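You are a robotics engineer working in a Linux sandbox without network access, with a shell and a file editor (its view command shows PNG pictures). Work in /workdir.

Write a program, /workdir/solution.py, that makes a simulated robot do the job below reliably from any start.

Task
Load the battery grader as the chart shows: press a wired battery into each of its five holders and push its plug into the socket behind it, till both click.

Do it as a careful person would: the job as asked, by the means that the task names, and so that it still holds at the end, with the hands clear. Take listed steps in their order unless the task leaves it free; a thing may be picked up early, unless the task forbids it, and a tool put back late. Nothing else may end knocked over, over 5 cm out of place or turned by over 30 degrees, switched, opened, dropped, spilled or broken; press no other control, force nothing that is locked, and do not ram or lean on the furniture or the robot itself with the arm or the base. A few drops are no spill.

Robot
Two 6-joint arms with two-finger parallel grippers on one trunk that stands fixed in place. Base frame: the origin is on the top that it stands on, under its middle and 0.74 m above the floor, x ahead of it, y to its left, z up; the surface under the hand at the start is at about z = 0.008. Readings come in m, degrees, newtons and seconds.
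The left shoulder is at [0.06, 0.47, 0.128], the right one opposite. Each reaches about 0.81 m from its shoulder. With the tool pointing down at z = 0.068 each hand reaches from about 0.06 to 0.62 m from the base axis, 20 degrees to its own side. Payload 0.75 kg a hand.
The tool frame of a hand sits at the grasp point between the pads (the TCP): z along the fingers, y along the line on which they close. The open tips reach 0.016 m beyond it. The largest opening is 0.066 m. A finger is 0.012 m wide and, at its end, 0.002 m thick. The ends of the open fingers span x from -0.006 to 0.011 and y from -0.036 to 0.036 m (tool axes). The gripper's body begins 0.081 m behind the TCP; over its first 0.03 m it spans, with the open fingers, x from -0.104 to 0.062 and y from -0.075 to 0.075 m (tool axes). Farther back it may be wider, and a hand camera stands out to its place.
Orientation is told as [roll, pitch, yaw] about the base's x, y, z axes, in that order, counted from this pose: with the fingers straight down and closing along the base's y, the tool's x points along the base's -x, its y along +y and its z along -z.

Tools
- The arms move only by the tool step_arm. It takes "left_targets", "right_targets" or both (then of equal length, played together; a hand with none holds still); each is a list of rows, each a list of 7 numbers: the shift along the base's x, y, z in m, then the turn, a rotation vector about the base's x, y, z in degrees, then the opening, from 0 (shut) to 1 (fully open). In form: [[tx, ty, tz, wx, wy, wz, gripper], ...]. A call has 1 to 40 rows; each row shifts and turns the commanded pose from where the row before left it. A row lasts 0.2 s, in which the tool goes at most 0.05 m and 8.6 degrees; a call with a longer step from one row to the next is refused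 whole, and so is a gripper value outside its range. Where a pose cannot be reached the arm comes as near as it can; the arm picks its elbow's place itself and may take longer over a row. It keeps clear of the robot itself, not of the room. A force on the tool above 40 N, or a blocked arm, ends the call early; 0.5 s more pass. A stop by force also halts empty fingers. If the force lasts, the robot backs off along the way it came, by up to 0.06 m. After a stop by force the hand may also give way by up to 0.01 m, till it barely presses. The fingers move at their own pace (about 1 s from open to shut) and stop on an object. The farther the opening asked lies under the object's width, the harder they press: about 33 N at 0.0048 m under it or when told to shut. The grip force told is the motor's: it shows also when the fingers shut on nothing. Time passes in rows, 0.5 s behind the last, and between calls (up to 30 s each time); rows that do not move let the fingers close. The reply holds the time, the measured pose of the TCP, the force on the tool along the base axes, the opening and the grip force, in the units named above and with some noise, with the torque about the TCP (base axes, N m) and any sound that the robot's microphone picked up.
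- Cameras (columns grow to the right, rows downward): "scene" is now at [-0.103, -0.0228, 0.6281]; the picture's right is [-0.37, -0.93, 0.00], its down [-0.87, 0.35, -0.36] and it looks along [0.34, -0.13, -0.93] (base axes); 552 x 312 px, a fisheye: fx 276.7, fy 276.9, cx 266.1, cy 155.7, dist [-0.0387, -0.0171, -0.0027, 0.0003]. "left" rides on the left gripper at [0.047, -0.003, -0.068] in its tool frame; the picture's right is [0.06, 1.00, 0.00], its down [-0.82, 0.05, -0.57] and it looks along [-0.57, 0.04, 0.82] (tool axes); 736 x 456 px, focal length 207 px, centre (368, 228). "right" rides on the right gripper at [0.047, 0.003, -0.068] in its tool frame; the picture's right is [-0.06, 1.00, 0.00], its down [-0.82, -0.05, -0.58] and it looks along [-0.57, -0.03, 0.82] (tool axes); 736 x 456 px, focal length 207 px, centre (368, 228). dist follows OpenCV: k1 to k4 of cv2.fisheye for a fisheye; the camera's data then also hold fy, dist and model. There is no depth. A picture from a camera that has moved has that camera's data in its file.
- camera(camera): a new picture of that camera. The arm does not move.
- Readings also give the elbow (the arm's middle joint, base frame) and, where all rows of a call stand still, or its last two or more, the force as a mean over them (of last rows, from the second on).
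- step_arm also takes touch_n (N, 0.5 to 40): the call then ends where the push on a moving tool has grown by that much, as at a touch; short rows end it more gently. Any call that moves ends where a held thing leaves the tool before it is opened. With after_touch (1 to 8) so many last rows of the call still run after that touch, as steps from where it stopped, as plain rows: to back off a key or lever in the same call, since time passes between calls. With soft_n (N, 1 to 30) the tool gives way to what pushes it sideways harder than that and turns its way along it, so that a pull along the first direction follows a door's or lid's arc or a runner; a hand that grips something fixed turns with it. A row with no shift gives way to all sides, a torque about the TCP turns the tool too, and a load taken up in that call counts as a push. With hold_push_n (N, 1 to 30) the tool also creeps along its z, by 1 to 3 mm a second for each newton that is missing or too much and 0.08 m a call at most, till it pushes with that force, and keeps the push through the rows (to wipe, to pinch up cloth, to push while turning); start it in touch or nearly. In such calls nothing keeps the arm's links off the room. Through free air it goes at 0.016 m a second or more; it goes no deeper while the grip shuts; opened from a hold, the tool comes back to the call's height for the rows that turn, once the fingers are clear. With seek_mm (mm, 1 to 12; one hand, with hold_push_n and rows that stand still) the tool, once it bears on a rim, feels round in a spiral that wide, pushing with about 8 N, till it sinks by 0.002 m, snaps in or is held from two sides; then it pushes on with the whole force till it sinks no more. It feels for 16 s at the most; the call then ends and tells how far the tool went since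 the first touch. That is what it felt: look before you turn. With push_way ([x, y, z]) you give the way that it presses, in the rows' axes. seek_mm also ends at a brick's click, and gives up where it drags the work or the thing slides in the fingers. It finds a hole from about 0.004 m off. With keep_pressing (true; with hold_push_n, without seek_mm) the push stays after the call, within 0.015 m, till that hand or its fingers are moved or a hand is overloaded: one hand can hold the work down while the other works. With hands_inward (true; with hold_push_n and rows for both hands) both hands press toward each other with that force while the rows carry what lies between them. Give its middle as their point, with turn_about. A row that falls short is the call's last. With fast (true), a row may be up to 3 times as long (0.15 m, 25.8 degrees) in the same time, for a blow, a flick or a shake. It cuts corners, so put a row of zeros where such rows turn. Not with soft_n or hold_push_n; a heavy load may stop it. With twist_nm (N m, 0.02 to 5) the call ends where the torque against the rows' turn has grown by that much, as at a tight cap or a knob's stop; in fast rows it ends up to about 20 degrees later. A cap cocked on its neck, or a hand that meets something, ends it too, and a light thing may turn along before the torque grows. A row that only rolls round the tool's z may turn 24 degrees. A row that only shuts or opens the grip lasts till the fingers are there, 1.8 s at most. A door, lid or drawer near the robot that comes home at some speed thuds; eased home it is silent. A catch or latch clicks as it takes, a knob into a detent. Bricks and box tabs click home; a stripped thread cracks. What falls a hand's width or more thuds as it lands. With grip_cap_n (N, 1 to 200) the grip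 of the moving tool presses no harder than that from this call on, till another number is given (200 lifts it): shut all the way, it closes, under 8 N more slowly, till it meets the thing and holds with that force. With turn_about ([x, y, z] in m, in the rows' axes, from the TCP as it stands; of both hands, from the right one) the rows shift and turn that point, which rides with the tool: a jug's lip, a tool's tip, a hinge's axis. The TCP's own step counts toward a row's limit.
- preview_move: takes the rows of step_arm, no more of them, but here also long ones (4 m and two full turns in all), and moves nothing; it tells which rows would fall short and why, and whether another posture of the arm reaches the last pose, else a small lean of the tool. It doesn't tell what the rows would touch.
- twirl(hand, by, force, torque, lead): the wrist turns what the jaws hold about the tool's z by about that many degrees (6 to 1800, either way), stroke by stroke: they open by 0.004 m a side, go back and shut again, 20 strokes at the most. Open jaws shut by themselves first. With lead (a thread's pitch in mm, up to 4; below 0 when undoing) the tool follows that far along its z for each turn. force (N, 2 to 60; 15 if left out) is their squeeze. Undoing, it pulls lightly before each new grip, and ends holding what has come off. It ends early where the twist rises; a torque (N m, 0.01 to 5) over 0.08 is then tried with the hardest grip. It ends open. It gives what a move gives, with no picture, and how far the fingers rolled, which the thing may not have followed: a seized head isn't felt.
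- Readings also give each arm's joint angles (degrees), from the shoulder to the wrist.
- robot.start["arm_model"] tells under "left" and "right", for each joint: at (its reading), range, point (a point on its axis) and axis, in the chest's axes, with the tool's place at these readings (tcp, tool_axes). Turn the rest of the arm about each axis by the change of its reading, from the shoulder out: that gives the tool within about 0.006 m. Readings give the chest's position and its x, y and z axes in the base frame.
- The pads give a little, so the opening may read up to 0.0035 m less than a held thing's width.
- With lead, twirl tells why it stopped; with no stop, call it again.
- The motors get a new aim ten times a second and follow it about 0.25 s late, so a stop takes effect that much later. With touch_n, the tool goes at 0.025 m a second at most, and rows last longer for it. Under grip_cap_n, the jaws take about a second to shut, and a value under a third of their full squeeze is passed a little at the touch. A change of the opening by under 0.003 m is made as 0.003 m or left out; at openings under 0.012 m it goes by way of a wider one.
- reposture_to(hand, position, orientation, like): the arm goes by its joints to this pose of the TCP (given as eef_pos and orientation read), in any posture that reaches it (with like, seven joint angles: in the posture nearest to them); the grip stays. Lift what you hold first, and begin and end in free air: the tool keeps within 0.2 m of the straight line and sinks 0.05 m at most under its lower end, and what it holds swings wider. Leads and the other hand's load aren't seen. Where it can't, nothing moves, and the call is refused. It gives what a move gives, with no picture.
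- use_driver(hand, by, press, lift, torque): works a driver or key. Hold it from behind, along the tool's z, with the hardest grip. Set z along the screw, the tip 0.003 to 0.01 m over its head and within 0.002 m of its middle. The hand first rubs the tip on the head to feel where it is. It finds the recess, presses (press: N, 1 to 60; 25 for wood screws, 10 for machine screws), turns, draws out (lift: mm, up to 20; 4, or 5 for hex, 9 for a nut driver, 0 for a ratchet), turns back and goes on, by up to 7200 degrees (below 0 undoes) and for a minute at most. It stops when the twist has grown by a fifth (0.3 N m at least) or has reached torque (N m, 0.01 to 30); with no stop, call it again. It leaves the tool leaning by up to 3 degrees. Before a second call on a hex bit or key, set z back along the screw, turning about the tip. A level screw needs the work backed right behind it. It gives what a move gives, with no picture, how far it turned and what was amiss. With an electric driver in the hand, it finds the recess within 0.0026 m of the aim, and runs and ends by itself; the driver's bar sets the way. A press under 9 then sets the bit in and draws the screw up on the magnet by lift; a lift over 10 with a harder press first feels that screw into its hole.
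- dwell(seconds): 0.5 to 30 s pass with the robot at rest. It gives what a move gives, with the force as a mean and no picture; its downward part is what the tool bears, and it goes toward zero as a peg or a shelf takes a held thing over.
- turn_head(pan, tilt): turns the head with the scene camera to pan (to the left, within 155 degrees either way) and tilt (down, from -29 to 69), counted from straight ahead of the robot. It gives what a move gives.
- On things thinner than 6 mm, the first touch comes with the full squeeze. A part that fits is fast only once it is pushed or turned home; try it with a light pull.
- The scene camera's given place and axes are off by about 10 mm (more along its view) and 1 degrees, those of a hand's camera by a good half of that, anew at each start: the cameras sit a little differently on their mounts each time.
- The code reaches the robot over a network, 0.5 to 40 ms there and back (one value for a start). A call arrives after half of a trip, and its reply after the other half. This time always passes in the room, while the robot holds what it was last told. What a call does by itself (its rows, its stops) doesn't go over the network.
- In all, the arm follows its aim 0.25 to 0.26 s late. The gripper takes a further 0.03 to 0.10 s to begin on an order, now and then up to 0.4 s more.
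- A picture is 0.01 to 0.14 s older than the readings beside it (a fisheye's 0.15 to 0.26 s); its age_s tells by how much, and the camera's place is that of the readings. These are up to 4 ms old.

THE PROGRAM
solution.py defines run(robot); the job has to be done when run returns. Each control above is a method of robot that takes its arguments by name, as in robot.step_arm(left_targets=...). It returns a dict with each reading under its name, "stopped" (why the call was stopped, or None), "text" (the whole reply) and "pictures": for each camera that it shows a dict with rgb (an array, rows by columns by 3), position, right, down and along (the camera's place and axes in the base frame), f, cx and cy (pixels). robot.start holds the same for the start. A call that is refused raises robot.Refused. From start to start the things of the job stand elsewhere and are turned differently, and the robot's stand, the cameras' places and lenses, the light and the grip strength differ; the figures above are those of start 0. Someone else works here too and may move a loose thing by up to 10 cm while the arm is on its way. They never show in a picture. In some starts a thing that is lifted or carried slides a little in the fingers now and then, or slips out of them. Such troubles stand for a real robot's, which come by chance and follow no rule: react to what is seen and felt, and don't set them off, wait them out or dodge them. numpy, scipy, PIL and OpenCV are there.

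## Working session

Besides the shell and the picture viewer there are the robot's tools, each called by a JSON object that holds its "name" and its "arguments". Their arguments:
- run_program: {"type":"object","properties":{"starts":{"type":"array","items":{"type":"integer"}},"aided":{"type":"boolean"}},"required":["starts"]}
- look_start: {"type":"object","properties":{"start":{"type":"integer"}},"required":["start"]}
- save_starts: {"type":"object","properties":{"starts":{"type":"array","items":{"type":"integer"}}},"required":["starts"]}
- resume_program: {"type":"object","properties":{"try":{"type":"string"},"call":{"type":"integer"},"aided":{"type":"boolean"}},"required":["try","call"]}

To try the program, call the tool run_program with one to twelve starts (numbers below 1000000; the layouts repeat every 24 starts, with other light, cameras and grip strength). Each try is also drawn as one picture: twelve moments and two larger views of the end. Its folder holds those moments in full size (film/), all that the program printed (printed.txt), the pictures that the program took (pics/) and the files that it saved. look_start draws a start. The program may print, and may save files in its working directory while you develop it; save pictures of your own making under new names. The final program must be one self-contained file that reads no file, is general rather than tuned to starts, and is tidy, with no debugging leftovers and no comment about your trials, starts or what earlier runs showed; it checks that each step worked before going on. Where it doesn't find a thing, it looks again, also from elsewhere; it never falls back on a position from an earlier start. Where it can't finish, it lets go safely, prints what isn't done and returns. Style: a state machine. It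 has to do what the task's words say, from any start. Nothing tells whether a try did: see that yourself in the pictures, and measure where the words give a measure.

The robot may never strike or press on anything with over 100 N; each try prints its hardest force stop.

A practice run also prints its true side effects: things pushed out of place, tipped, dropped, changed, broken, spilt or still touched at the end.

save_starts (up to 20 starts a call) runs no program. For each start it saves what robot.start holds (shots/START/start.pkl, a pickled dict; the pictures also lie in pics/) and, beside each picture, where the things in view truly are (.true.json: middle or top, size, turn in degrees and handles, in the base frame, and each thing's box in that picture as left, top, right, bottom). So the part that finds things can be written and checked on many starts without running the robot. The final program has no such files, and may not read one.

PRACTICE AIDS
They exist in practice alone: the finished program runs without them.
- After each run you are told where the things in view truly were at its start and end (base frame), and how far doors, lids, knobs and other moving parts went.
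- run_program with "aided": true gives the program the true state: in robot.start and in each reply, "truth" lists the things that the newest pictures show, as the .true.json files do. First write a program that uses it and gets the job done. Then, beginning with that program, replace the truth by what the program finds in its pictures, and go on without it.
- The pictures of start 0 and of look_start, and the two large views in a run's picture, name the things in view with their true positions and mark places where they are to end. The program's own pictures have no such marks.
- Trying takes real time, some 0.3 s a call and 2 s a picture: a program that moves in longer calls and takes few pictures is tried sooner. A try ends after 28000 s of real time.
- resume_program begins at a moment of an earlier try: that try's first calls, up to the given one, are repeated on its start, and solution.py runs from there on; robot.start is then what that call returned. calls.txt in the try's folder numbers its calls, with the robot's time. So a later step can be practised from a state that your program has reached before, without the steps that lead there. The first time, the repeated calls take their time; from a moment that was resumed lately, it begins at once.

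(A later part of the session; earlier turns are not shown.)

{"name": "run_program", "arguments": {"starts": [21,13,22,3,4,6,11,17], "aided": true}}

```text
start 21: the program ran to its end; ended at 3753 s after 3563 calls; force stops 0; side effects: none; picture: runs/050_start21/film.png
truly, at the start (base frame, m): wired battery middle [-0.055, 0.268, 0.009], turned -74.0 degrees; wired battery middle [0.02, 0.347, 0.009], turned -107.0 degrees; white lead plug middle [0.192, 0.296, 0.004], turned -107.0 degrees; wired battery middle [-0.016, 0.163, 0.009], turned -72.0 degrees; red battery lead middle [0.068, -0.219, 0.003]; wired battery middle [-0.02, -0.171, 0.009], turned -114.0 degrees; white lead plug middle [0.145, -0.243, 0.004], turned -114.0 degrees; red battery lead middle [0.126, -0.265, 0.003]; wired battery middle [0.027, -0.26, 0.009], turned -88.0 degrees; white lead plug middle [0.206, -0.255, 0.004], turned -88.0 degrees; loading chart middle [0.453, -0.012, 0.133], turned -90.0 degrees
truly, at the end (base frame, m): red battery lead middle [0.213, 0.115, 0.036]; wired battery middle [0.131, 0.102, 0.021], turned -90.0 degrees; red battery lead middle [0.208, 0.019, 0.037]; wired battery middle [0.131, 0.036, 0.021], turned -90.0 degrees; white lead plug middle [0.261, 0.031, 0.065], turned -95.0 degrees; red battery lead middle [0.215, -0.019, 0.033]; wired battery middle [0.131, -0.03, 0.021], turned -90.0 degrees; red battery lead middle [0.21, -0.114, 0.035]; wired battery middle [0.131, -0.096, 0.021], turned -90.0 degrees; white lead plug middle [0.263, -0.103, 0.067], turned -87.0 degrees; red battery lead middle [0.212, -0.175, 0.036]; wired battery middle [0.13, -0.162, 0.021], turned -90.0 degrees; white lead plug middle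 [0.267, -0.163, 0.066], turned -86.0 degrees; lanyard box middle [0.5, 0.71, 0.038], turned -92.0 degrees; name badge box middle [0.5, 0.785, 0.03], turned -88.0 degrees
SETBACK 471 0 TOUCH_PANEL: the fingers hold the plug too near to its nose
SETBACK 577 1 TOUCH_PANEL: the fingers hold the plug too near to its nose
SETBACK 678 1 TOUCH_PANEL: the plug does not get to the panel
SETBACK 747 4 TOUCH_PANEL: the fingers hold the plug too near to its nose
SETBACK 855 4 TOUCH_PANEL: the fingers hold the plug too near to its nose
SETBACK 975 3 TOUCH_PANEL: the plug does not click into its socket
SETBACK 1094 3 TOUCH_PANEL: the fingers hold the plug too near to its nose
SETBACK 1203 2 TOUCH_PANEL: the fingers hold the plug too near to its nose
SETBACK 1301 2 TOUCH_PANEL: the fingers hold the plug too near to its nose
SETBACK 1443 0 TOUCH_PANEL: the fingers hold the plug too near to its nose
SETBACK 1560 1 TOUCH_PANEL: the fingers hold the plug too near to its nose
SETBACK 1675 4 TOUCH_PANEL: the fingers hold the plug too near to its nose
SETBACK 1790 3 TOUCH_PANEL: the fingers hold the plug too near to its nose
SETBACK 1932 2 TOUCH_PANEL: the fingers hold the plug too near to its nose
SETBACK 2015 0 TOUCH_PANEL: the plug does not get to the panel
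SETBACK 2155 0 TOUCH_PANEL: the fingers hold the plug too near to its nose
SETBACK 2249 1 TOUCH_PANEL: the fingers hold the plug too near to its nose
SETBACK 2389 1 TOUCH_PANEL: the fingers hold the plug too near to its nose
SETBACK 2522 4 TOUCH_PANEL: the fingers hold the plug too near to its nose
SETBACK 2637 4 TOUCH_PANEL: the fingers hold the plug too near to its nose
SETBACK 2721 3 TOUCH_PANEL: the fingers hold the plug too near to its nose
SETBACK 2848 3 TOUCH_PANEL: the fingers hold the plug too near to its nose
SETBACK 2936 2 TOUCH_PANEL: the fingers hold the plug too near to its nose
SETBACK 3077 2 TOUCH_PANEL: the fingers hold the plug too near to its nose
SETBACK 3189 0 TOUCH_PANEL: the fingers hold the plug too near to its nose
SETBACK 3291 1 TOUCH_PANEL: the fingers hold the plug too near to its nose
SETBACK 3375 4 TOUCH_PANEL: the fingers hold the plug too near to its nose
SETBACK 3470 3 TOUCH_PANEL: the fingers hold the plug too near to its nose
SETBACK 3556 2 TOUCH_PANEL: the fingers hold the plug too near to its nose
seated [0, 1, 2, 3, 4] plugged set()

start 13: the program ran to its end; ended at 3306 s after 3224 calls; force stops 0; side effects: none; picture: runs/050_start13/film.png
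truly, at the start (base frame, m): red battery lead middle [0.325, 0.328, 0.003]; wired battery middle [0.227, 0.312, 0.009], turned -85.0 degrees; white lead plug middle [0.405, 0.328, 0.004], turned -85.0 degrees; red battery lead middle [0.262, 0.194, 0.004]; wired battery middle [0.258, 0.171, 0.009], turned 101.0 degrees; white lead plug middle [0.3, 0.233, 0.005], turned -83.0 degrees; red battery lead middle [0.246, 0.161, 0.021]; wired battery middle [0.185, 0.209, 0.009], turned -148.0 degrees; white lead plug middle [0.308, 0.154, 0.005], turned -113.0 degrees; red battery lead middle [0.251, -0.311, 0.003]; wired battery middle [0.153, -0.287, 0.009], turned -99.0 degrees; white lead plug middle [0.331, -0.314, 0.004], turned -99.0 degrees; red battery lead middle [0.302, -0.426, 0.003]; wired battery middle [0.213, -0.472, 0.009], turned -67.0 degrees; white lead plug middle [0.379, -0.403, 0.004], turned -67.0 degrees; loading chart middle [0.604, -0.106, 0.133], turned -90.0 degrees
truly, at the end (base frame, m): red battery lead middle [0.361, -0.064, 0.035]; wired battery middle [0.282, -0.08, 0.021], turned -90.0 degrees; white lead plug middle [0.413, -0.075, 0.067], turned -97.0 degrees; red battery lead middle [0.357, 0.036, 0.04]; wired battery middle [0.281, 0.052, 0.021], turned -90.0 degrees; white lead plug middle [0.419, 0.052, 0.064], turned -92.0 degrees; red battery lead middle [0.341, -0.01, 0.033]; wired battery middle [0.281, -0.014, 0.021], turned -90.0 degrees; red battery lead middle [0.36, -0.164, 0.036]; wired battery middle [0.279, -0.146, 0.021], turned -90.0 degrees; red battery lead middle [0.365, -0.203, 0.033]; wired battery middle [0.281, -0.212, 0.021], turned -90.0 degrees
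SETBACK 423 0 PICK_PLUG: the fingers missed the plug
SETBACK 453 0 PICK_PLUG: the fingers missed the plug
SETBACK 563 1 FIND_PLUG: the lead cannot be followed
SETBACK 657 4 TOUCH_PANEL: the fingers hold the plug too near to its nose
SETBACK 764 4 TOUCH_PANEL: the fingers hold the plug too near to its nose
SETBACK 817 3 TOUCH_PANEL: the fingers hold the plug too near to its nose
SETBACK 902 3 TOUCH_PANEL: the fingers hold the plug too near to its nose
SETBACK 974 2 TOUCH_PANEL: the fingers hold the plug too near to its nose
SETBACK 1072 2 TOUCH_PANEL: the fingers hold the plug too near to its nose
SETBACK 1230 0 TOUCH_PANEL: the fingers hold the plug too near to its nose
SETBACK 1283 1 FIND_PLUG: the lead cannot be followed
SETBACK 1320 1 FIND_PLUG: the lead cannot be followed
SETBACK 1460 4 TOUCH_PANEL: the fingers hold the plug too near to its nose
SETBACK 1579 3 TOUCH_PANEL: the fingers hold the plug too near to its nose
SETBACK 1716 2 TOUCH_PANEL: the fingers hold the plug too near to its nose
SETBACK 1842 0 TOUCH_PANEL: the fingers hold the plug too near to its nose
SETBACK 1977 0 TOUCH_PANEL: the fingers hold the plug too near to its nose
SETBACK 2030 1 FIND_PLUG: the lead cannot be followed
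SETBACK 2080 1 FIND_PLUG: the lead cannot be followed
SETBACK 2181 4 TOUCH_PANEL: the fingers hold the plug too near to its nose
SETBACK 2313 4 TOUCH_PANEL: the fingers hold the plug too near to its nose
SETBACK 2403 3 TOUCH_PANEL: the fingers hold the plug too near to its nose
SETBACK 2514 3 TOUCH_PANEL: the fingers hold the plug too near to its nose
SETBACK 2628 2 TOUCH_PANEL: the fingers hold the plug too near to its nose
SETBACK 2751 2 TOUCH_PANEL: the fingers hold the plug too near to its nose
SETBACK 2858 0 TOUCH_PANEL: the fingers hold the plug too near to its nose
SETBACK 2901 1 FIND_PLUG: the lead cannot be followed
SETBACK 2951 1 FIND_PLUG: the lead cannot be followed
SETBACK 3034 4 TOUCH_PANEL: the fingers hold the plug too near to its nose
SETBACK 3133 3 TOUCH_PANEL: the fingers hold the plug too near to its nose
SETBACK 3217 2 TOUCH_PANEL: the fingers hold the plug too near to its nose
seated [0, 1, 2, 3, 4] plugged set()

start 22: the program ran to its end; ended at 3584 s after 3342 calls; force stops 1, the hardest at 40 N; side effects: none; picture: runs/050_start22/film.png
truly, at the start (base frame, m): red battery lead middle [0.292, 0.378, 0.003]; wired battery middle [0.193, 0.387, 0.009], turned -99.0 degrees; white lead plug middle [0.37, 0.358, 0.004], turned -99.0 degrees; red battery lead middle [0.391, 0.299, 0.003]; wired battery middle [0.293, 0.279, 0.009], turned -73.0 degrees; white lead plug middle [0.464, 0.332, 0.004], turned -73.0 degrees; red battery lead middle [0.254, 0.195, 0.003]; wired battery middle [0.16, 0.161, 0.009], turned -75.0 degrees; white lead plug middle [0.333, 0.207, 0.004], turned -75.0 degrees; red battery lead middle [0.294, -0.311, 0.003]; wired battery middle [0.194, -0.315, 0.009], turned -83.0 degrees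; white lead plug middle [0.372, -0.292, 0.004], turned -83.0 degrees; red battery lead middle [0.354, -0.291, 0.007]; wired battery middle [0.28, -0.306, 0.011], turned -48.0 degrees; white lead plug middle [0.41, -0.309, 0.004], turned -60.0 degrees; loading chart middle [0.658, -0.048, 0.133], turned -91.0 degrees
truly, at the end (base frame, m): red battery lead middle [0.412, 0.117, 0.036]; wired battery middle [0.328, 0.102, 0.021], turned -90.0 degrees; red battery lead middle [0.417, 0.002, 0.036]; wired battery middle [0.331, 0.036, 0.021], turned -90.0 degrees; white lead plug middle [0.479, -0.028, 0.065], turned -99.0 degrees; red battery lead middle [0.404, -0.022, 0.022]; wired battery middle [0.331, -0.03, 0.022], turned -90.0 degrees; white lead plug middle [0.434, -0.061, 0.015], turned -128.0 degrees; red battery lead middle [0.408, -0.114, 0.038]; wired battery middle [0.33, -0.096, 0.021], turned -90.0 degrees; white lead plug middle [0.462, -0.101, 0.065], turned -84.0 degrees; red battery lead middle [0.411, -0.148, 0.028]; wired battery middle [0.33, -0.162, 0.021], turned -90.0 degrees; white lead plug middle [0.433, -0.092, 0.015], turned -100.0 degrees
SETBACK 394 4 TOUCH_PANEL: the fingers hold the plug too near to its nose
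SETBACK 485 4 TOUCH_PANEL: the fingers hold the plug too near to its nose
SETBACK 571 0 TOUCH_PANEL: the fingers hold the plug too near to its nose
SETBACK 666 0 TOUCH_PANEL: the fingers hold the plug too near to its nose
SETBACK 760 1 TOUCH_PANEL: the fingers hold the plug too near to its nose
SETBACK 864 1 TOUCH_PANEL: the fingers hold the plug too near to its nose
SETBACK 937 3 TOUCH_PANEL: the fingers hold the plug too near to its nose
SETBACK 1040 3 TOUCH_PANEL: the fingers hold the plug too near to its nose
SETBACK 1190 2 TOUCH_PANEL: the fingers hold the plug too near to its nose
SETBACK 1325 4 TOUCH_PANEL: the fingers hold the plug too near to its nose
SETBACK 1442 0 TOUCH_PANEL: the fingers hold the plug too near to its nose
SETBACK 1559 1 TOUCH_PANEL: the fingers hold the plug too near to its nose
SETBACK 1676 3 TOUCH_PANEL: the fingers hold the plug too near to its nose
SETBACK 1808 2 TOUCH_PANEL: the plug does not get to the panel
SETBACK 1842 4 CARRY_PLUG: the way to the socket is blocked
SETBACK 1998 4 TOUCH_PANEL: the fingers hold the plug too near to its nose
SETBACK 2090 0 TOUCH_PANEL: the fingers hold the plug too near to its nose
SETBACK 2190 0 TOUCH_PANEL: the fingers hold the plug too near to its nose
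SETBACK 2297 1 TOUCH_PANEL: the fingers hold the plug too near to its nose
SETBACK 2444 1 TOUCH_PANEL: the fingers hold the plug too near to its nose
SETBACK 2486 3 FIND_PLUG: the lead cannot be followed
SETBACK 2524 3 FIND_PLUG: the lead cannot be followed
SETBACK 2615 2 TOUCH_PANEL: the fingers hold the plug too near to its nose
SETBACK 2730 2 TOUCH_PANEL: the fingers hold the plug too near to its nose
SETBACK 2893 0 TOUCH_PANEL: the fingers hold the plug too near to its nose
SETBACK 2997 1 TOUCH_PANEL: the plug does not click into its socket
SETBACK 3079 3 TOUCH_PANEL: the plug does not get to the panel
SETBACK 3204 3 TOUCH_PANEL: the plug does not click into its socket
SETBACK 3334 2 TOUCH_PANEL: the fingers hold the plug too near to its nose
seated [0, 1, 2, 3, 4] plugged set()

start 3: the program ran to its end; ended at 3614 s after 3401 calls; force stops 0; side effects: none; picture: runs/050_start3/film.png
truly, at the start (base frame, m): red battery lead middle [0.471, 0.33, 0.003]; wired battery middle [0.38, 0.371, 0.009], turned -118.0 degrees; white lead plug middle [0.538, 0.287, 0.004], turned -118.0 degrees; red battery lead middle [0.402, 0.257, 0.004]; wired battery middle [0.307, 0.29, 0.009], turned -103.0 degrees; white lead plug middle [0.482, 0.248, 0.004], turned -103.0 degrees; red battery lead middle [0.359, 0.248, 0.003]; wired battery middle [0.266, 0.212, 0.009], turned -73.0 degrees; white lead plug middle [0.438, 0.263, 0.004], turned -73.0 degrees; red battery lead middle [0.424, -0.305, 0.003]; wired battery middle [0.337, -0.254, 0.009], turned -115.0 degrees; white lead plug middle [0.5, -0.33, 0.004], turned -115.0 degrees; red battery lead middle [0.3, -0.361, 0.003]; wired battery middle [0.207, -0.397, 0.009], turned -74.0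 degrees; white lead plug middle [0.379, -0.347, 0.004], turned -74.0 degrees; loading chart middle [0.663, -0.049, 0.133], turned -92.0 degrees
truly, at the end (base frame, m): red battery lead middle [0.412, 0.116, 0.036]; wired battery middle [0.33, 0.102, 0.021], turned -90.0 degrees; red battery lead middle [0.412, -0.04, 0.035]; wired battery middle [0.329, -0.03, 0.021], turned -90.0 degrees; white lead plug middle [0.463, -0.028, 0.065], turned -90.0 degrees; red battery lead middle [0.411, 0.051, 0.036]; wired battery middle [0.33, 0.036, 0.021], turned -90.0 degrees; white lead plug middle [0.466, 0.038, 0.066], turned -95.0 degrees; red battery lead middle [0.411, -0.113, 0.036]; wired battery middle [0.33, -0.096, 0.021], turned -90.0 degrees; white lead plug middle [0.466, -0.1, 0.066], turned -86.0 degrees; red battery lead middle [0.415, -0.153, 0.034]; wired battery middle [0.33, -0.162, 0.021], turned -90.0 degrees
SETBACK 402 0 TOUCH_PANEL: the fingers hold the plug too near to its nose
SETBACK 490 0 TOUCH_PANEL: the fingers hold the plug too near to its nose
SETBACK 622 1 TOUCH_PANEL: the fingers hold the plug too near to its nose
SETBACK 696 1 TOUCH_PANEL: the plug does not get to the panel
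SETBACK 766 4 TOUCH_PANEL: the fingers hold the plug too near to its nose
SETBACK 872 4 TOUCH_PANEL: the fingers hold the plug too near to its nose
SETBACK 964 3 TOUCH_PANEL: the fingers hold the plug too near to its nose
SETBACK 1072 3 TOUCH_PANEL: the fingers hold the plug too near to its nose
SETBACK 1127 2 TOUCH_PANEL: the fingers hold the plug too near to its nose
SETBACK 1229 2 TOUCH_PANEL: the fingers hold the plug too near to its nose
SETBACK 1356 0 TOUCH_PANEL: the fingers hold the plug too near to its nose
SETBACK 1469 1 TOUCH_PANEL: the fingers hold the plug too near to its nose
SETBACK 1590 4 TOUCH_PANEL: the fingers hold the plug too near to its nose
SETBACK 1708 3 TOUCH_PANEL: the fingers hold the plug too near to its nose
SETBACK 1767 2 PICK_PLUG: the plug is no longer where it was
SETBACK 1879 0 TOUCH_PANEL: the fingers hold the plug too near to its nose
SETBACK 2013 0 TOUCH_PANEL: the fingers hold the plug too near to its nose
SETBACK 2106 1 TOUCH_PANEL: the fingers hold the plug too near to its nose
SETBACK 2245 1 TOUCH_PANEL: the fingers hold the plug too near to its nose
SETBACK 2357 4 TOUCH_PANEL: the fingers hold the plug too near to its nose
SETBACK 2499 4 TOUCH_PANEL: the fingers hold the plug too near to its nose
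SETBACK 2613 3 TOUCH_PANEL: the fingers hold the plug too near to its nose
SETBACK 2753 3 TOUCH_PANEL: the fingers hold the plug too near to its nose
SETBACK 2779 2 PICK_PLUG: the plug is no longer where it was
SETBACK 2895 2 TOUCH_PANEL: the fingers hold the plug too near to its nose
SETBACK 2988 0 TOUCH_PANEL: the fingers hold the plug too near to its nose
SETBACK 3077 1 TOUCH_PANEL: the fingers hold the plug too near to its nose
SETBACK 3180 4 TOUCH_PANEL: the fingers hold the plug too near to its nose
SETBACK 3285 3 TOUCH_PANEL: the fingers hold the plug too near to its nose
SETBACK 3394 2 TOUCH_PANEL: the plug does not click into its socket
seated [0, 1, 2, 3, 4] plugged set()

start 4: the program ran to its end; ended at 3540 s after 3415 calls; force stops 1, the hardest at 43 N; side effects: none; picture: runs/050_start4/film.png
truly, at the start (base frame, m): red battery lead middle [0.411, 0.363, 0.003]; wired battery middle [0.312, 0.349, 0.009], turned -86.0 degrees; red battery lead middle [0.308, 0.304, 0.003]; wired battery middle [0.227, 0.363, 0.009], turned -121.0 degrees; white lead plug middle [0.381, 0.271, 0.004], turned -121.0 degrees; red battery lead middle [0.386, 0.226, 0.003]; wired battery middle [0.289, 0.252, 0.009], turned -109.0 degrees; white lead plug middle [0.459, 0.192, 0.004], turned -109.0 degrees; red battery lead middle [0.212, -0.234, 0.003]; wired battery middle [0.128, -0.178, 0.009], turned -118.0 degrees; white lead plug middle [0.286, -0.263, 0.004], turned -118.0 degrees; red battery lead middle [0.306, -0.376, 0.003]; wired battery middle [0.213, -0.415, 0.009], turned -72.0 degrees; white lead plug middle [0.384, -0.36, 0.004], turned -72.0 degrees; loading chart middle [0.665, -0.045, 0.133], turned -92.0 degrees
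truly, at the end (base frame, m): red battery lead middle [0.412, 0.049, 0.034]; wired battery middle [0.33, 0.036, 0.021], turned -90.0 degrees; white lead plug middle [0.462, 0.04, 0.067], turned -96.0 degrees; red battery lead middle [0.415, 0.092, 0.033]; wired battery middle [0.331, 0.102, 0.021], turned -90.0 degrees; white lead plug middle [0.465, 0.102, 0.065], turned -92.0 degrees; red battery lead middle [0.409, -0.014, 0.036]; wired battery middle [0.329, -0.03, 0.021], turned -90.0 degrees; white lead plug middle [0.464, -0.027, 0.066], turned -96.0 degrees; red battery lead middle [0.409, -0.114, 0.036]; wired battery middle [0.331, -0.096, 0.021], turned -90.0 degrees; white lead plug middle [0.463, -0.104, 0.066], turned -87.0 degrees; red battery lead middle [0.414, -0.153, 0.034]; wired battery middle [0.329, -0.162, 0.021], turned -90.0 degrees; white lead plug middle [0.466, -0.165, 0.065], turned -92.0 degrees
SETBACK 254 1 PRESS_CELL: the battery did not click into its holder
SETBACK 556 0 TOUCH_PANEL: the fingers hold the plug too near to its nose
SETBACK 637 1 TOUCH_PANEL: the fingers hold the plug too near to its nose
SETBACK 757 1 TOUCH_PANEL: the plug does not click into its socket
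SETBACK 870 4 TOUCH_PANEL: the fingers hold the plug too near to its nose
SETBACK 956 4 TOUCH_PANEL: the fingers hold the plug too near to its nose
SETBACK 1061 3 TOUCH_PANEL: the fingers hold the plug too near to its nose
SETBACK 1141 3 TOUCH_PANEL: the fingers hold the plug too near to its nose
SETBACK 1265 2 TOUCH_PANEL: the fingers hold the plug too near to its nose
SETBACK 1381 2 TOUCH_PANEL: the fingers hold the plug too near to its nose
SETBACK 1526 0 TOUCH_PANEL: the fingers hold the plug too near to its nose
SETBACK 1643 1 TOUCH_PANEL: the fingers hold the plug too near to its nose
SETBACK 1773 4 TOUCH_PANEL: the fingers hold the plug too near to its nose
SETBACK 1921 3 TOUCH_PANEL: the fingers hold the plug too near to its nose
SETBACK 2049 2 TOUCH_PANEL: the fingers hold the plug too near to its nose
SETBACK 2093 0 PICK_PLUG: the plug is no longer where it was
SETBACK 2231 0 TOUCH_PANEL: the fingers hold the plug too near to its nose
SETBACK 2271 1 FIND_PLUG: the lead cannot be followed
SETBACK 2374 1 TOUCH_PANEL: the fingers hold the plug too near to its nose
SETBACK 2469 4 TOUCH_PANEL: the fingers hold the plug too near to its nose
SETBACK 2584 4 TOUCH_PANEL: the fingers hold the plug too near to its nose
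SETBACK 2700 3 TOUCH_PANEL: the fingers hold the plug too near to its nose
SETBACK 2825 3 TOUCH_PANEL: the fingers hold the plug too near to its nose
SETBACK 2853 2 PICK_PLUG: the plug is no longer where it was
SETBACK 2988 2 TOUCH_PANEL: the fingers hold the plug too near to its nose
SETBACK 3096 0 TOUCH_PANEL: the fingers hold the plug too near to its nose
SETBACK 3135 1 FIND_PLUG: the lead cannot be followed
SETBACK 3222 4 TOUCH_PANEL: the fingers hold the plug too near to its nose
SETBACK 3317 3 TOUCH_PANEL: the fingers hold the plug too near to its nose
SETBACK 3408 2 TOUCH_PANEL: the fingers hold the plug too near to its nose
seated [0, 1, 2, 3, 4] plugged set()

start 6: the program ran to its end; ended at 3707 s after 3586 calls; force stops 0; side effects: none; picture: runs/050_start6/film.png
truly, at the start (base frame, m): red battery lead middle [0.282, 0.477, 0.003]; wired battery middle [0.194, 0.524, 0.009], turned -122.0 degrees; white lead plug middle [0.346, 0.428, 0.004], turned -122.0 degrees; red battery lead middle [0.26, 0.355, 0.003]; wired battery middle [0.161, 0.365, 0.009], turned -90.0 degrees; white lead plug middle [0.34, 0.364, 0.004], turned -90.0 degrees; red battery lead middle [0.462, 0.345, 0.003]; wired battery middle [0.373, 0.297, 0.009], turned -66.0 degrees; white lead plug middle [0.538, 0.369, 0.004], turned -66.0 degrees; red battery lead middle [0.239, -0.143, 0.003]; wired battery middle [0.151, -0.095, 0.009], turned -121.0 degrees; white lead plug middle [0.306, -0.187, 0.004], turned -121.0 degrees; red battery lead middle [0.328, -0.214, 0.005]; wired battery middle [0.243, -0.16, 0.009], turned -122.0 degrees; white lead plug middle [0.396, -0.254, 0.004], turned -122.0 degrees; loading chart middle [0.668, 0.041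, 0.133], turned -91.0 degrees
truly, at the end (base frame, m): red battery lead middle [0.408, 0.218, 0.04]; wired battery middle [0.329, 0.202, 0.021], turned -90.0 degrees; white lead plug middle [0.465, 0.206, 0.066], turned -95.0 degrees; red battery lead middle [0.414, 0.125, 0.035]; wired battery middle [0.33, 0.136, 0.021], turned -90.0 degrees; red battery lead middle [0.406, 0.09, 0.04]; wired battery middle [0.329, 0.07, 0.021], turned -90.0 degrees; white lead plug middle [0.46, 0.077, 0.066], turned -94.0 degrees; red battery lead middle [0.412, 0.002, 0.036]; wired battery middle [0.33, 0.004, 0.021], turned -90.0 degrees; white lead plug middle [0.466, 0.006, 0.066], turned -78.0 degrees; red battery lead middle [0.406, -0.063, 0.05]; wired battery middle [0.33, -0.062, 0.021], turned -90.0 degrees; white lead plug middle [0.457, -0.037, 0.064], turned 129.0 degrees
SETBACK 302 2 PRESS_CELL: the battery did not click into its holder
SETBACK 764 0 TOUCH_PANEL: the fingers hold the plug too near to its nose
SETBACK 849 0 TOUCH_PANEL: the fingers hold the plug too near to its nose
SETBACK 949 1 TOUCH_PANEL: the fingers hold the plug too near to its nose
SETBACK 1038 1 TOUCH_PANEL: the fingers hold the plug too near to its nose
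SETBACK 1104 4 TOUCH_PANEL: the fingers hold the plug too near to its nose
SETBACK 1205 4 TOUCH_PANEL: the fingers hold the plug too near to its nose
SETBACK 1255 3 CARRY_PLUG: the plug is not seen between the fingers
SETBACK 1344 3 TOUCH_PANEL: the fingers hold the plug too near to its nose
SETBACK 1403 2 TOUCH_PANEL: the fingers hold the plug too near to its nose
SETBACK 1489 2 TOUCH_PANEL: the fingers hold the plug too near to its nose
SETBACK 1606 0 TOUCH_PANEL: the fingers hold the plug too near to its nose
SETBACK 1668 1 PICK_PLUG: the fingers missed the plug
SETBACK 1810 4 TOUCH_PANEL: the plug does not click into its socket
SETBACK 1949 3 TOUCH_PANEL: the fingers hold the plug too near to its nose
SETBACK 2052 2 TOUCH_PANEL: the fingers hold the plug too near to its nose
SETBACK 2137 0 TOUCH_PANEL: the fingers hold the plug too near to its nose
SETBACK 2251 0 TOUCH_PANEL: the fingers hold the plug too near to its nose
SETBACK 2368 1 TOUCH_PANEL: the fingers hold the plug too near to its nose
SETBACK 2483 1 TOUCH_PANEL: the fingers hold the plug too near to its nose
SETBACK 2523 4 RELAY: the fingers do not get to the lead
SETBACK 2669 4 TOUCH_PANEL: the fingers hold the plug too near to its nose
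SETBACK 2759 3 TOUCH_PANEL: the fingers hold the plug too near to its nose
SETBACK 2789 3 RELAY: the fingers do not get to the lead
SETBACK 2892 2 TOUCH_PANEL: the fingers hold the plug too near to its nose
SETBACK 3016 2 TOUCH_PANEL: the fingers hold the plug too near to its nose
SETBACK 3117 0 TOUCH_PANEL: the fingers hold the plug too near to its nose
SETBACK 3201 1 TOUCH_PANEL: the fingers hold the plug too near to its nose
SETBACK 3273 4 TOUCH_PANEL: the fingers hold the plug too near to its nose
SETBACK 3384 3 TOUCH_PANEL: the plug does not click into its socket
SETBACK 3474 3 TOUCH_PANEL: the fingers hold the plug too near to its nose
SETBACK 3579 2 TOUCH_PANEL: the plug does not click into its socket
seated [0, 1, 2, 3, 4] plugged set()

start 11: the program ran to its end; ended at 3518 s after 3345 calls; force stops 0; side effects: none; picture: runs/050_start11/film.png
truly, at the start (base frame, m): red battery lead middle [0.215, 0.314, 0.003]; wired battery middle [0.116, 0.302, 0.009], turned -87.0 degrees; white lead plug middle [0.295, 0.312, 0.004], turned -87.0 degrees; red battery lead middle [0.219, 0.252, 0.003]; wired battery middle [0.119, 0.265, 0.009], turned -92.0 degrees; white lead plug middle [0.299, 0.259, 0.004], turned -92.0 degrees; red battery lead middle [0.227, 0.168, 0.003]; wired battery middle [0.13, 0.144, 0.009], turned -81.0 degrees; white lead plug middle [0.307, 0.173, 0.004], turned -81.0 degrees; red battery lead middle [0.42, -0.376, 0.003]; wired battery middle [0.344, -0.31, 0.009], turned -125.0 degrees; white lead plug middle [0.49, -0.414, 0.004], turned -125.0 degrees; red battery lead middle [0.261, -0.435, 0.003]; wired battery middle [0.174, -0.383, 0.009], turned -126.0 degrees; white lead plug middle [0.32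, -0.488, 0.004], turned -126.0 degrees; loading chart middle [0.616, -0.156, 0.133], turned -92.0 degrees
truly, at the end (base frame, m): red battery lead middle [0.361, 0.067, 0.036]; wired battery middle [0.279, 0.052, 0.021], turned -90.0 degrees; white lead plug middle [0.418, 0.058, 0.066], turned -93.0 degrees; red battery lead middle [0.364, -0.023, 0.033]; wired battery middle [0.279, -0.014, 0.021], turned -90.0 degrees; white lead plug middle [0.415, -0.014, 0.065], turned -93.0 degrees; red battery lead middle [0.358, -0.063, 0.036]; wired battery middle [0.281, -0.08, 0.021], turned -90.0 degrees; white lead plug middle [0.41, -0.077, 0.066], turned -101.0 degrees; red battery lead middle [0.353, -0.165, 0.047]; wired battery middle [0.28, -0.146, 0.021], turned -90.0 degrees; white lead plug middle [0.408, -0.146, 0.066], turned -82.0 degrees; red battery lead middle [0.363, -0.201, 0.034]; wired battery middle [0.281, -0.212, 0.021], turned -90.0 degrees
SETBACK 410 0 TOUCH_PANEL: the fingers hold the plug too near to its nose
SETBACK 494 0 TOUCH_PANEL: the fingers hold the plug too near to its nose
SETBACK 590 1 TOUCH_PANEL: the fingers hold the plug too near to its nose
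SETBACK 696 1 TOUCH_PANEL: the plug does not click into its socket
SETBACK 793 4 TOUCH_PANEL: the fingers hold the plug too near to its nose
SETBACK 880 4 TOUCH_PANEL: the fingers hold the plug too near to its nose
SETBACK 965 3 TOUCH_PANEL: the fingers hold the plug too near to its nose
SETBACK 1072 3 TOUCH_PANEL: the fingers hold the plug too near to its nose
SETBACK 1156 2 TOUCH_PANEL: the fingers hold the plug too near to its nose
SETBACK 1243 2 TOUCH_PANEL: the fingers hold the plug too near to its nose
SETBACK 1348 0 TOUCH_PANEL: the fingers hold the plug too near to its nose
SETBACK 1469 1 TOUCH_PANEL: the fingers hold the plug too near to its nose
SETBACK 1635 4 TOUCH_PANEL: the plug does not click into its socket
SETBACK 1701 3 PICK_PLUG: the fingers missed the plug
SETBACK 1851 2 TOUCH_PANEL: the fingers hold the plug too near to its nose
SETBACK 1946 0 TOUCH_PANEL: the fingers hold the plug too near to its nose
SETBACK 2045 0 TOUCH_PANEL: the fingers hold the plug too near to its nose
SETBACK 2138 1 TOUCH_PANEL: the fingers hold the plug too near to its nose
SETBACK 2266 1 TOUCH_PANEL: the fingers hold the plug too near to its nose
SETBACK 2401 4 TOUCH_PANEL: the fingers hold the plug too near to its nose
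SETBACK 2488 3 TOUCH_PANEL: the fingers hold the plug too near to its nose
SETBACK 2621 3 TOUCH_PANEL: the fingers hold the plug too near to its nose
SETBACK 2737 2 TOUCH_PANEL: the fingers hold the plug too near to its nose
SETBACK 2882 2 TOUCH_PANEL: the plug does not click into its socket
SETBACK 2971 0 TOUCH_PANEL: the fingers hold the plug too near to its nose
SETBACK 3045 1 TOUCH_PANEL: the fingers hold the plug too near to its nose
SETBACK 3161 4 TOUCH_PANEL: the fingers hold the plug too near to its nose
SETBACK 3249 3 TOUCH_PANEL: the fingers hold the plug too near to its nose
SETBACK 3337 2 TOUCH_PANEL: the fingers hold the plug too near to its nose
seated [0, 1, 2, 3, 4] plugged set()

start 17: the program ran to its end; ended at 3633 s after 3241 calls; force stops 13, the hardest at 55 N; side effects: none; picture: runs/050_start17/film.png
truly, at the start (base frame, m): red battery lead middle [0.23, 0.396, 0.003]; wired battery middle [0.151, 0.334, 0.009], turned -56.0 degrees; white lead plug middle [0.299, 0.435, 0.004], turned -56.0 degrees; red battery lead middle [0.302, 0.229, 0.003]; wired battery middle [0.208, 0.264, 0.009], turned -115.0 degrees; white lead plug middle [0.37, 0.188, 0.004], turned -115.0 degrees; red battery lead middle [0.356, 0.278, 0.022]; wired battery middle [0.279, 0.289, 0.009], turned -102.0 degrees; white lead plug middle [0.41, 0.29, 0.004], turned -98.0 degrees; red battery lead middle [0.281, -0.309, 0.003]; wired battery middle [0.18, -0.314, 0.009], turned -82.0 degrees; white lead plug middle [0.358, -0.288, 0.004], turned -82.0 degrees; red battery lead middle [0.41, -0.414, 0.003]; wired battery middle [0.309, -0.412, 0.009], turned -96.0 degrees; loading chart middle [0.671, 0.082, 0.133], turned -91.0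 degrees
truly, at the end (base frame, m): red battery lead middle [0.413, 0.049, 0.036]; wired battery middle [0.33, 0.036, 0.021], turned -90.0 degrees; white lead plug middle [0.466, 0.041, 0.067], turned -99.0 degrees; red battery lead middle [0.406, -0.012, 0.041]; wired battery middle [0.33, -0.03, 0.021], turned -90.0 degrees; red battery lead middle [0.402, 0.093, 0.051]; wired battery middle [0.329, 0.102, 0.021], turned -90.0 degrees; red battery lead middle [0.407, -0.08, 0.035]; wired battery middle [0.33, -0.096, 0.021], turned 90.0 degrees; white lead plug middle [0.422, -0.105, 0.015], turned -13.0 degrees; red battery lead middle [0.407, -0.151, 0.028]; wired battery middle [0.331, -0.162, 0.022], turned -90.0 degrees
SETBACK 332 0 PICK_PLUG: the fingers missed the plug
SETBACK 359 0 PICK_PLUG: the plug is no longer where it was
SETBACK 446 1 TOUCH_PANEL: the fingers hold the plug too near to its nose
SETBACK 534 1 TOUCH_PANEL: the fingers hold the plug too near to its nose
SETBACK 622 4 TOUCH_PANEL: the fingers hold the plug too near to its nose
SETBACK 728 4 TOUCH_PANEL: the fingers hold the plug too near to its nose
SETBACK 825 3 TOUCH_PANEL: the fingers hold the plug too near to its nose
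SETBACK 918 3 TOUCH_PANEL: the fingers hold the plug too near to its nose
SETBACK 954 2 PICK_PLUG: the plug is no longer where it was
SETBACK 987 2 PICK_PLUG: the plug is no longer where it was
SETBACK 1087 0 TOUCH_PANEL: the fingers hold the plug too near to its nose
SETBACK 1186 1 TOUCH_PANEL: the fingers hold the plug too near to its nose
SETBACK 1443 4 TOUCH_PANEL: the fingers hold the plug too near to its nose
SETBACK 1484 3 RELAY: the lead is caught
SETBACK 1586 3 TOUCH_PANEL: the fingers hold the plug too near to its nose
SETBACK 1655 2 PICK_PLUG: the plug is no longer where it was
SETBACK 1741 0 TOUCH_PANEL: the fingers hold the plug too near to its nose
SETBACK 1861 0 TOUCH_PANEL: the fingers hold the plug too near to its nose
SETBACK 1965 1 TOUCH_PANEL: the fingers hold the plug too near to its nose
SETBACK 2083 1 TOUCH_PANEL: the fingers hold the plug too near to its nose
SETBACK 2230 4 RELAY: the fingers do not get to the lead
SETBACK 2240 3 CHECK_CELL: the battery has left its holder
SETBACK 2269 3 PICK_CELL: the fingers do not get around the battery
SETBACK 2294 3 PICK_CELL: the way to the battery is blocked
SETBACK 2353 3 PICK_CELL: the way to the battery is blocked
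SETBACK 2383 3 PICK_CELL: the fingers do not get around the battery
SETBACK 2447 3 PICK_CELL: the fingers do not get around the battery
SETBACK 2472 3 PICK_CELL: the way to the battery is blocked
SETBACK 2536 3 PICK_CELL: the fingers do not get around the battery
SETBACK 2566 3 PICK_CELL: the fingers do not get around the battery
SETBACK 2801 2 TOUCH_PANEL: the fingers hold the plug too near to its nose
SETBACK 2931 2 TOUCH_PANEL: the plug does not get to the panel
SETBACK 3028 0 TOUCH_PANEL: the fingers hold the plug too near to its nose
SETBACK 3129 1 TOUCH_PANEL: the plug does not click into its socket
SETBACK 3233 2 TOUCH_PANEL: the fingers hold the plug too near to its nose
seated [0, 1, 2, 3, 4] plugged set()
```

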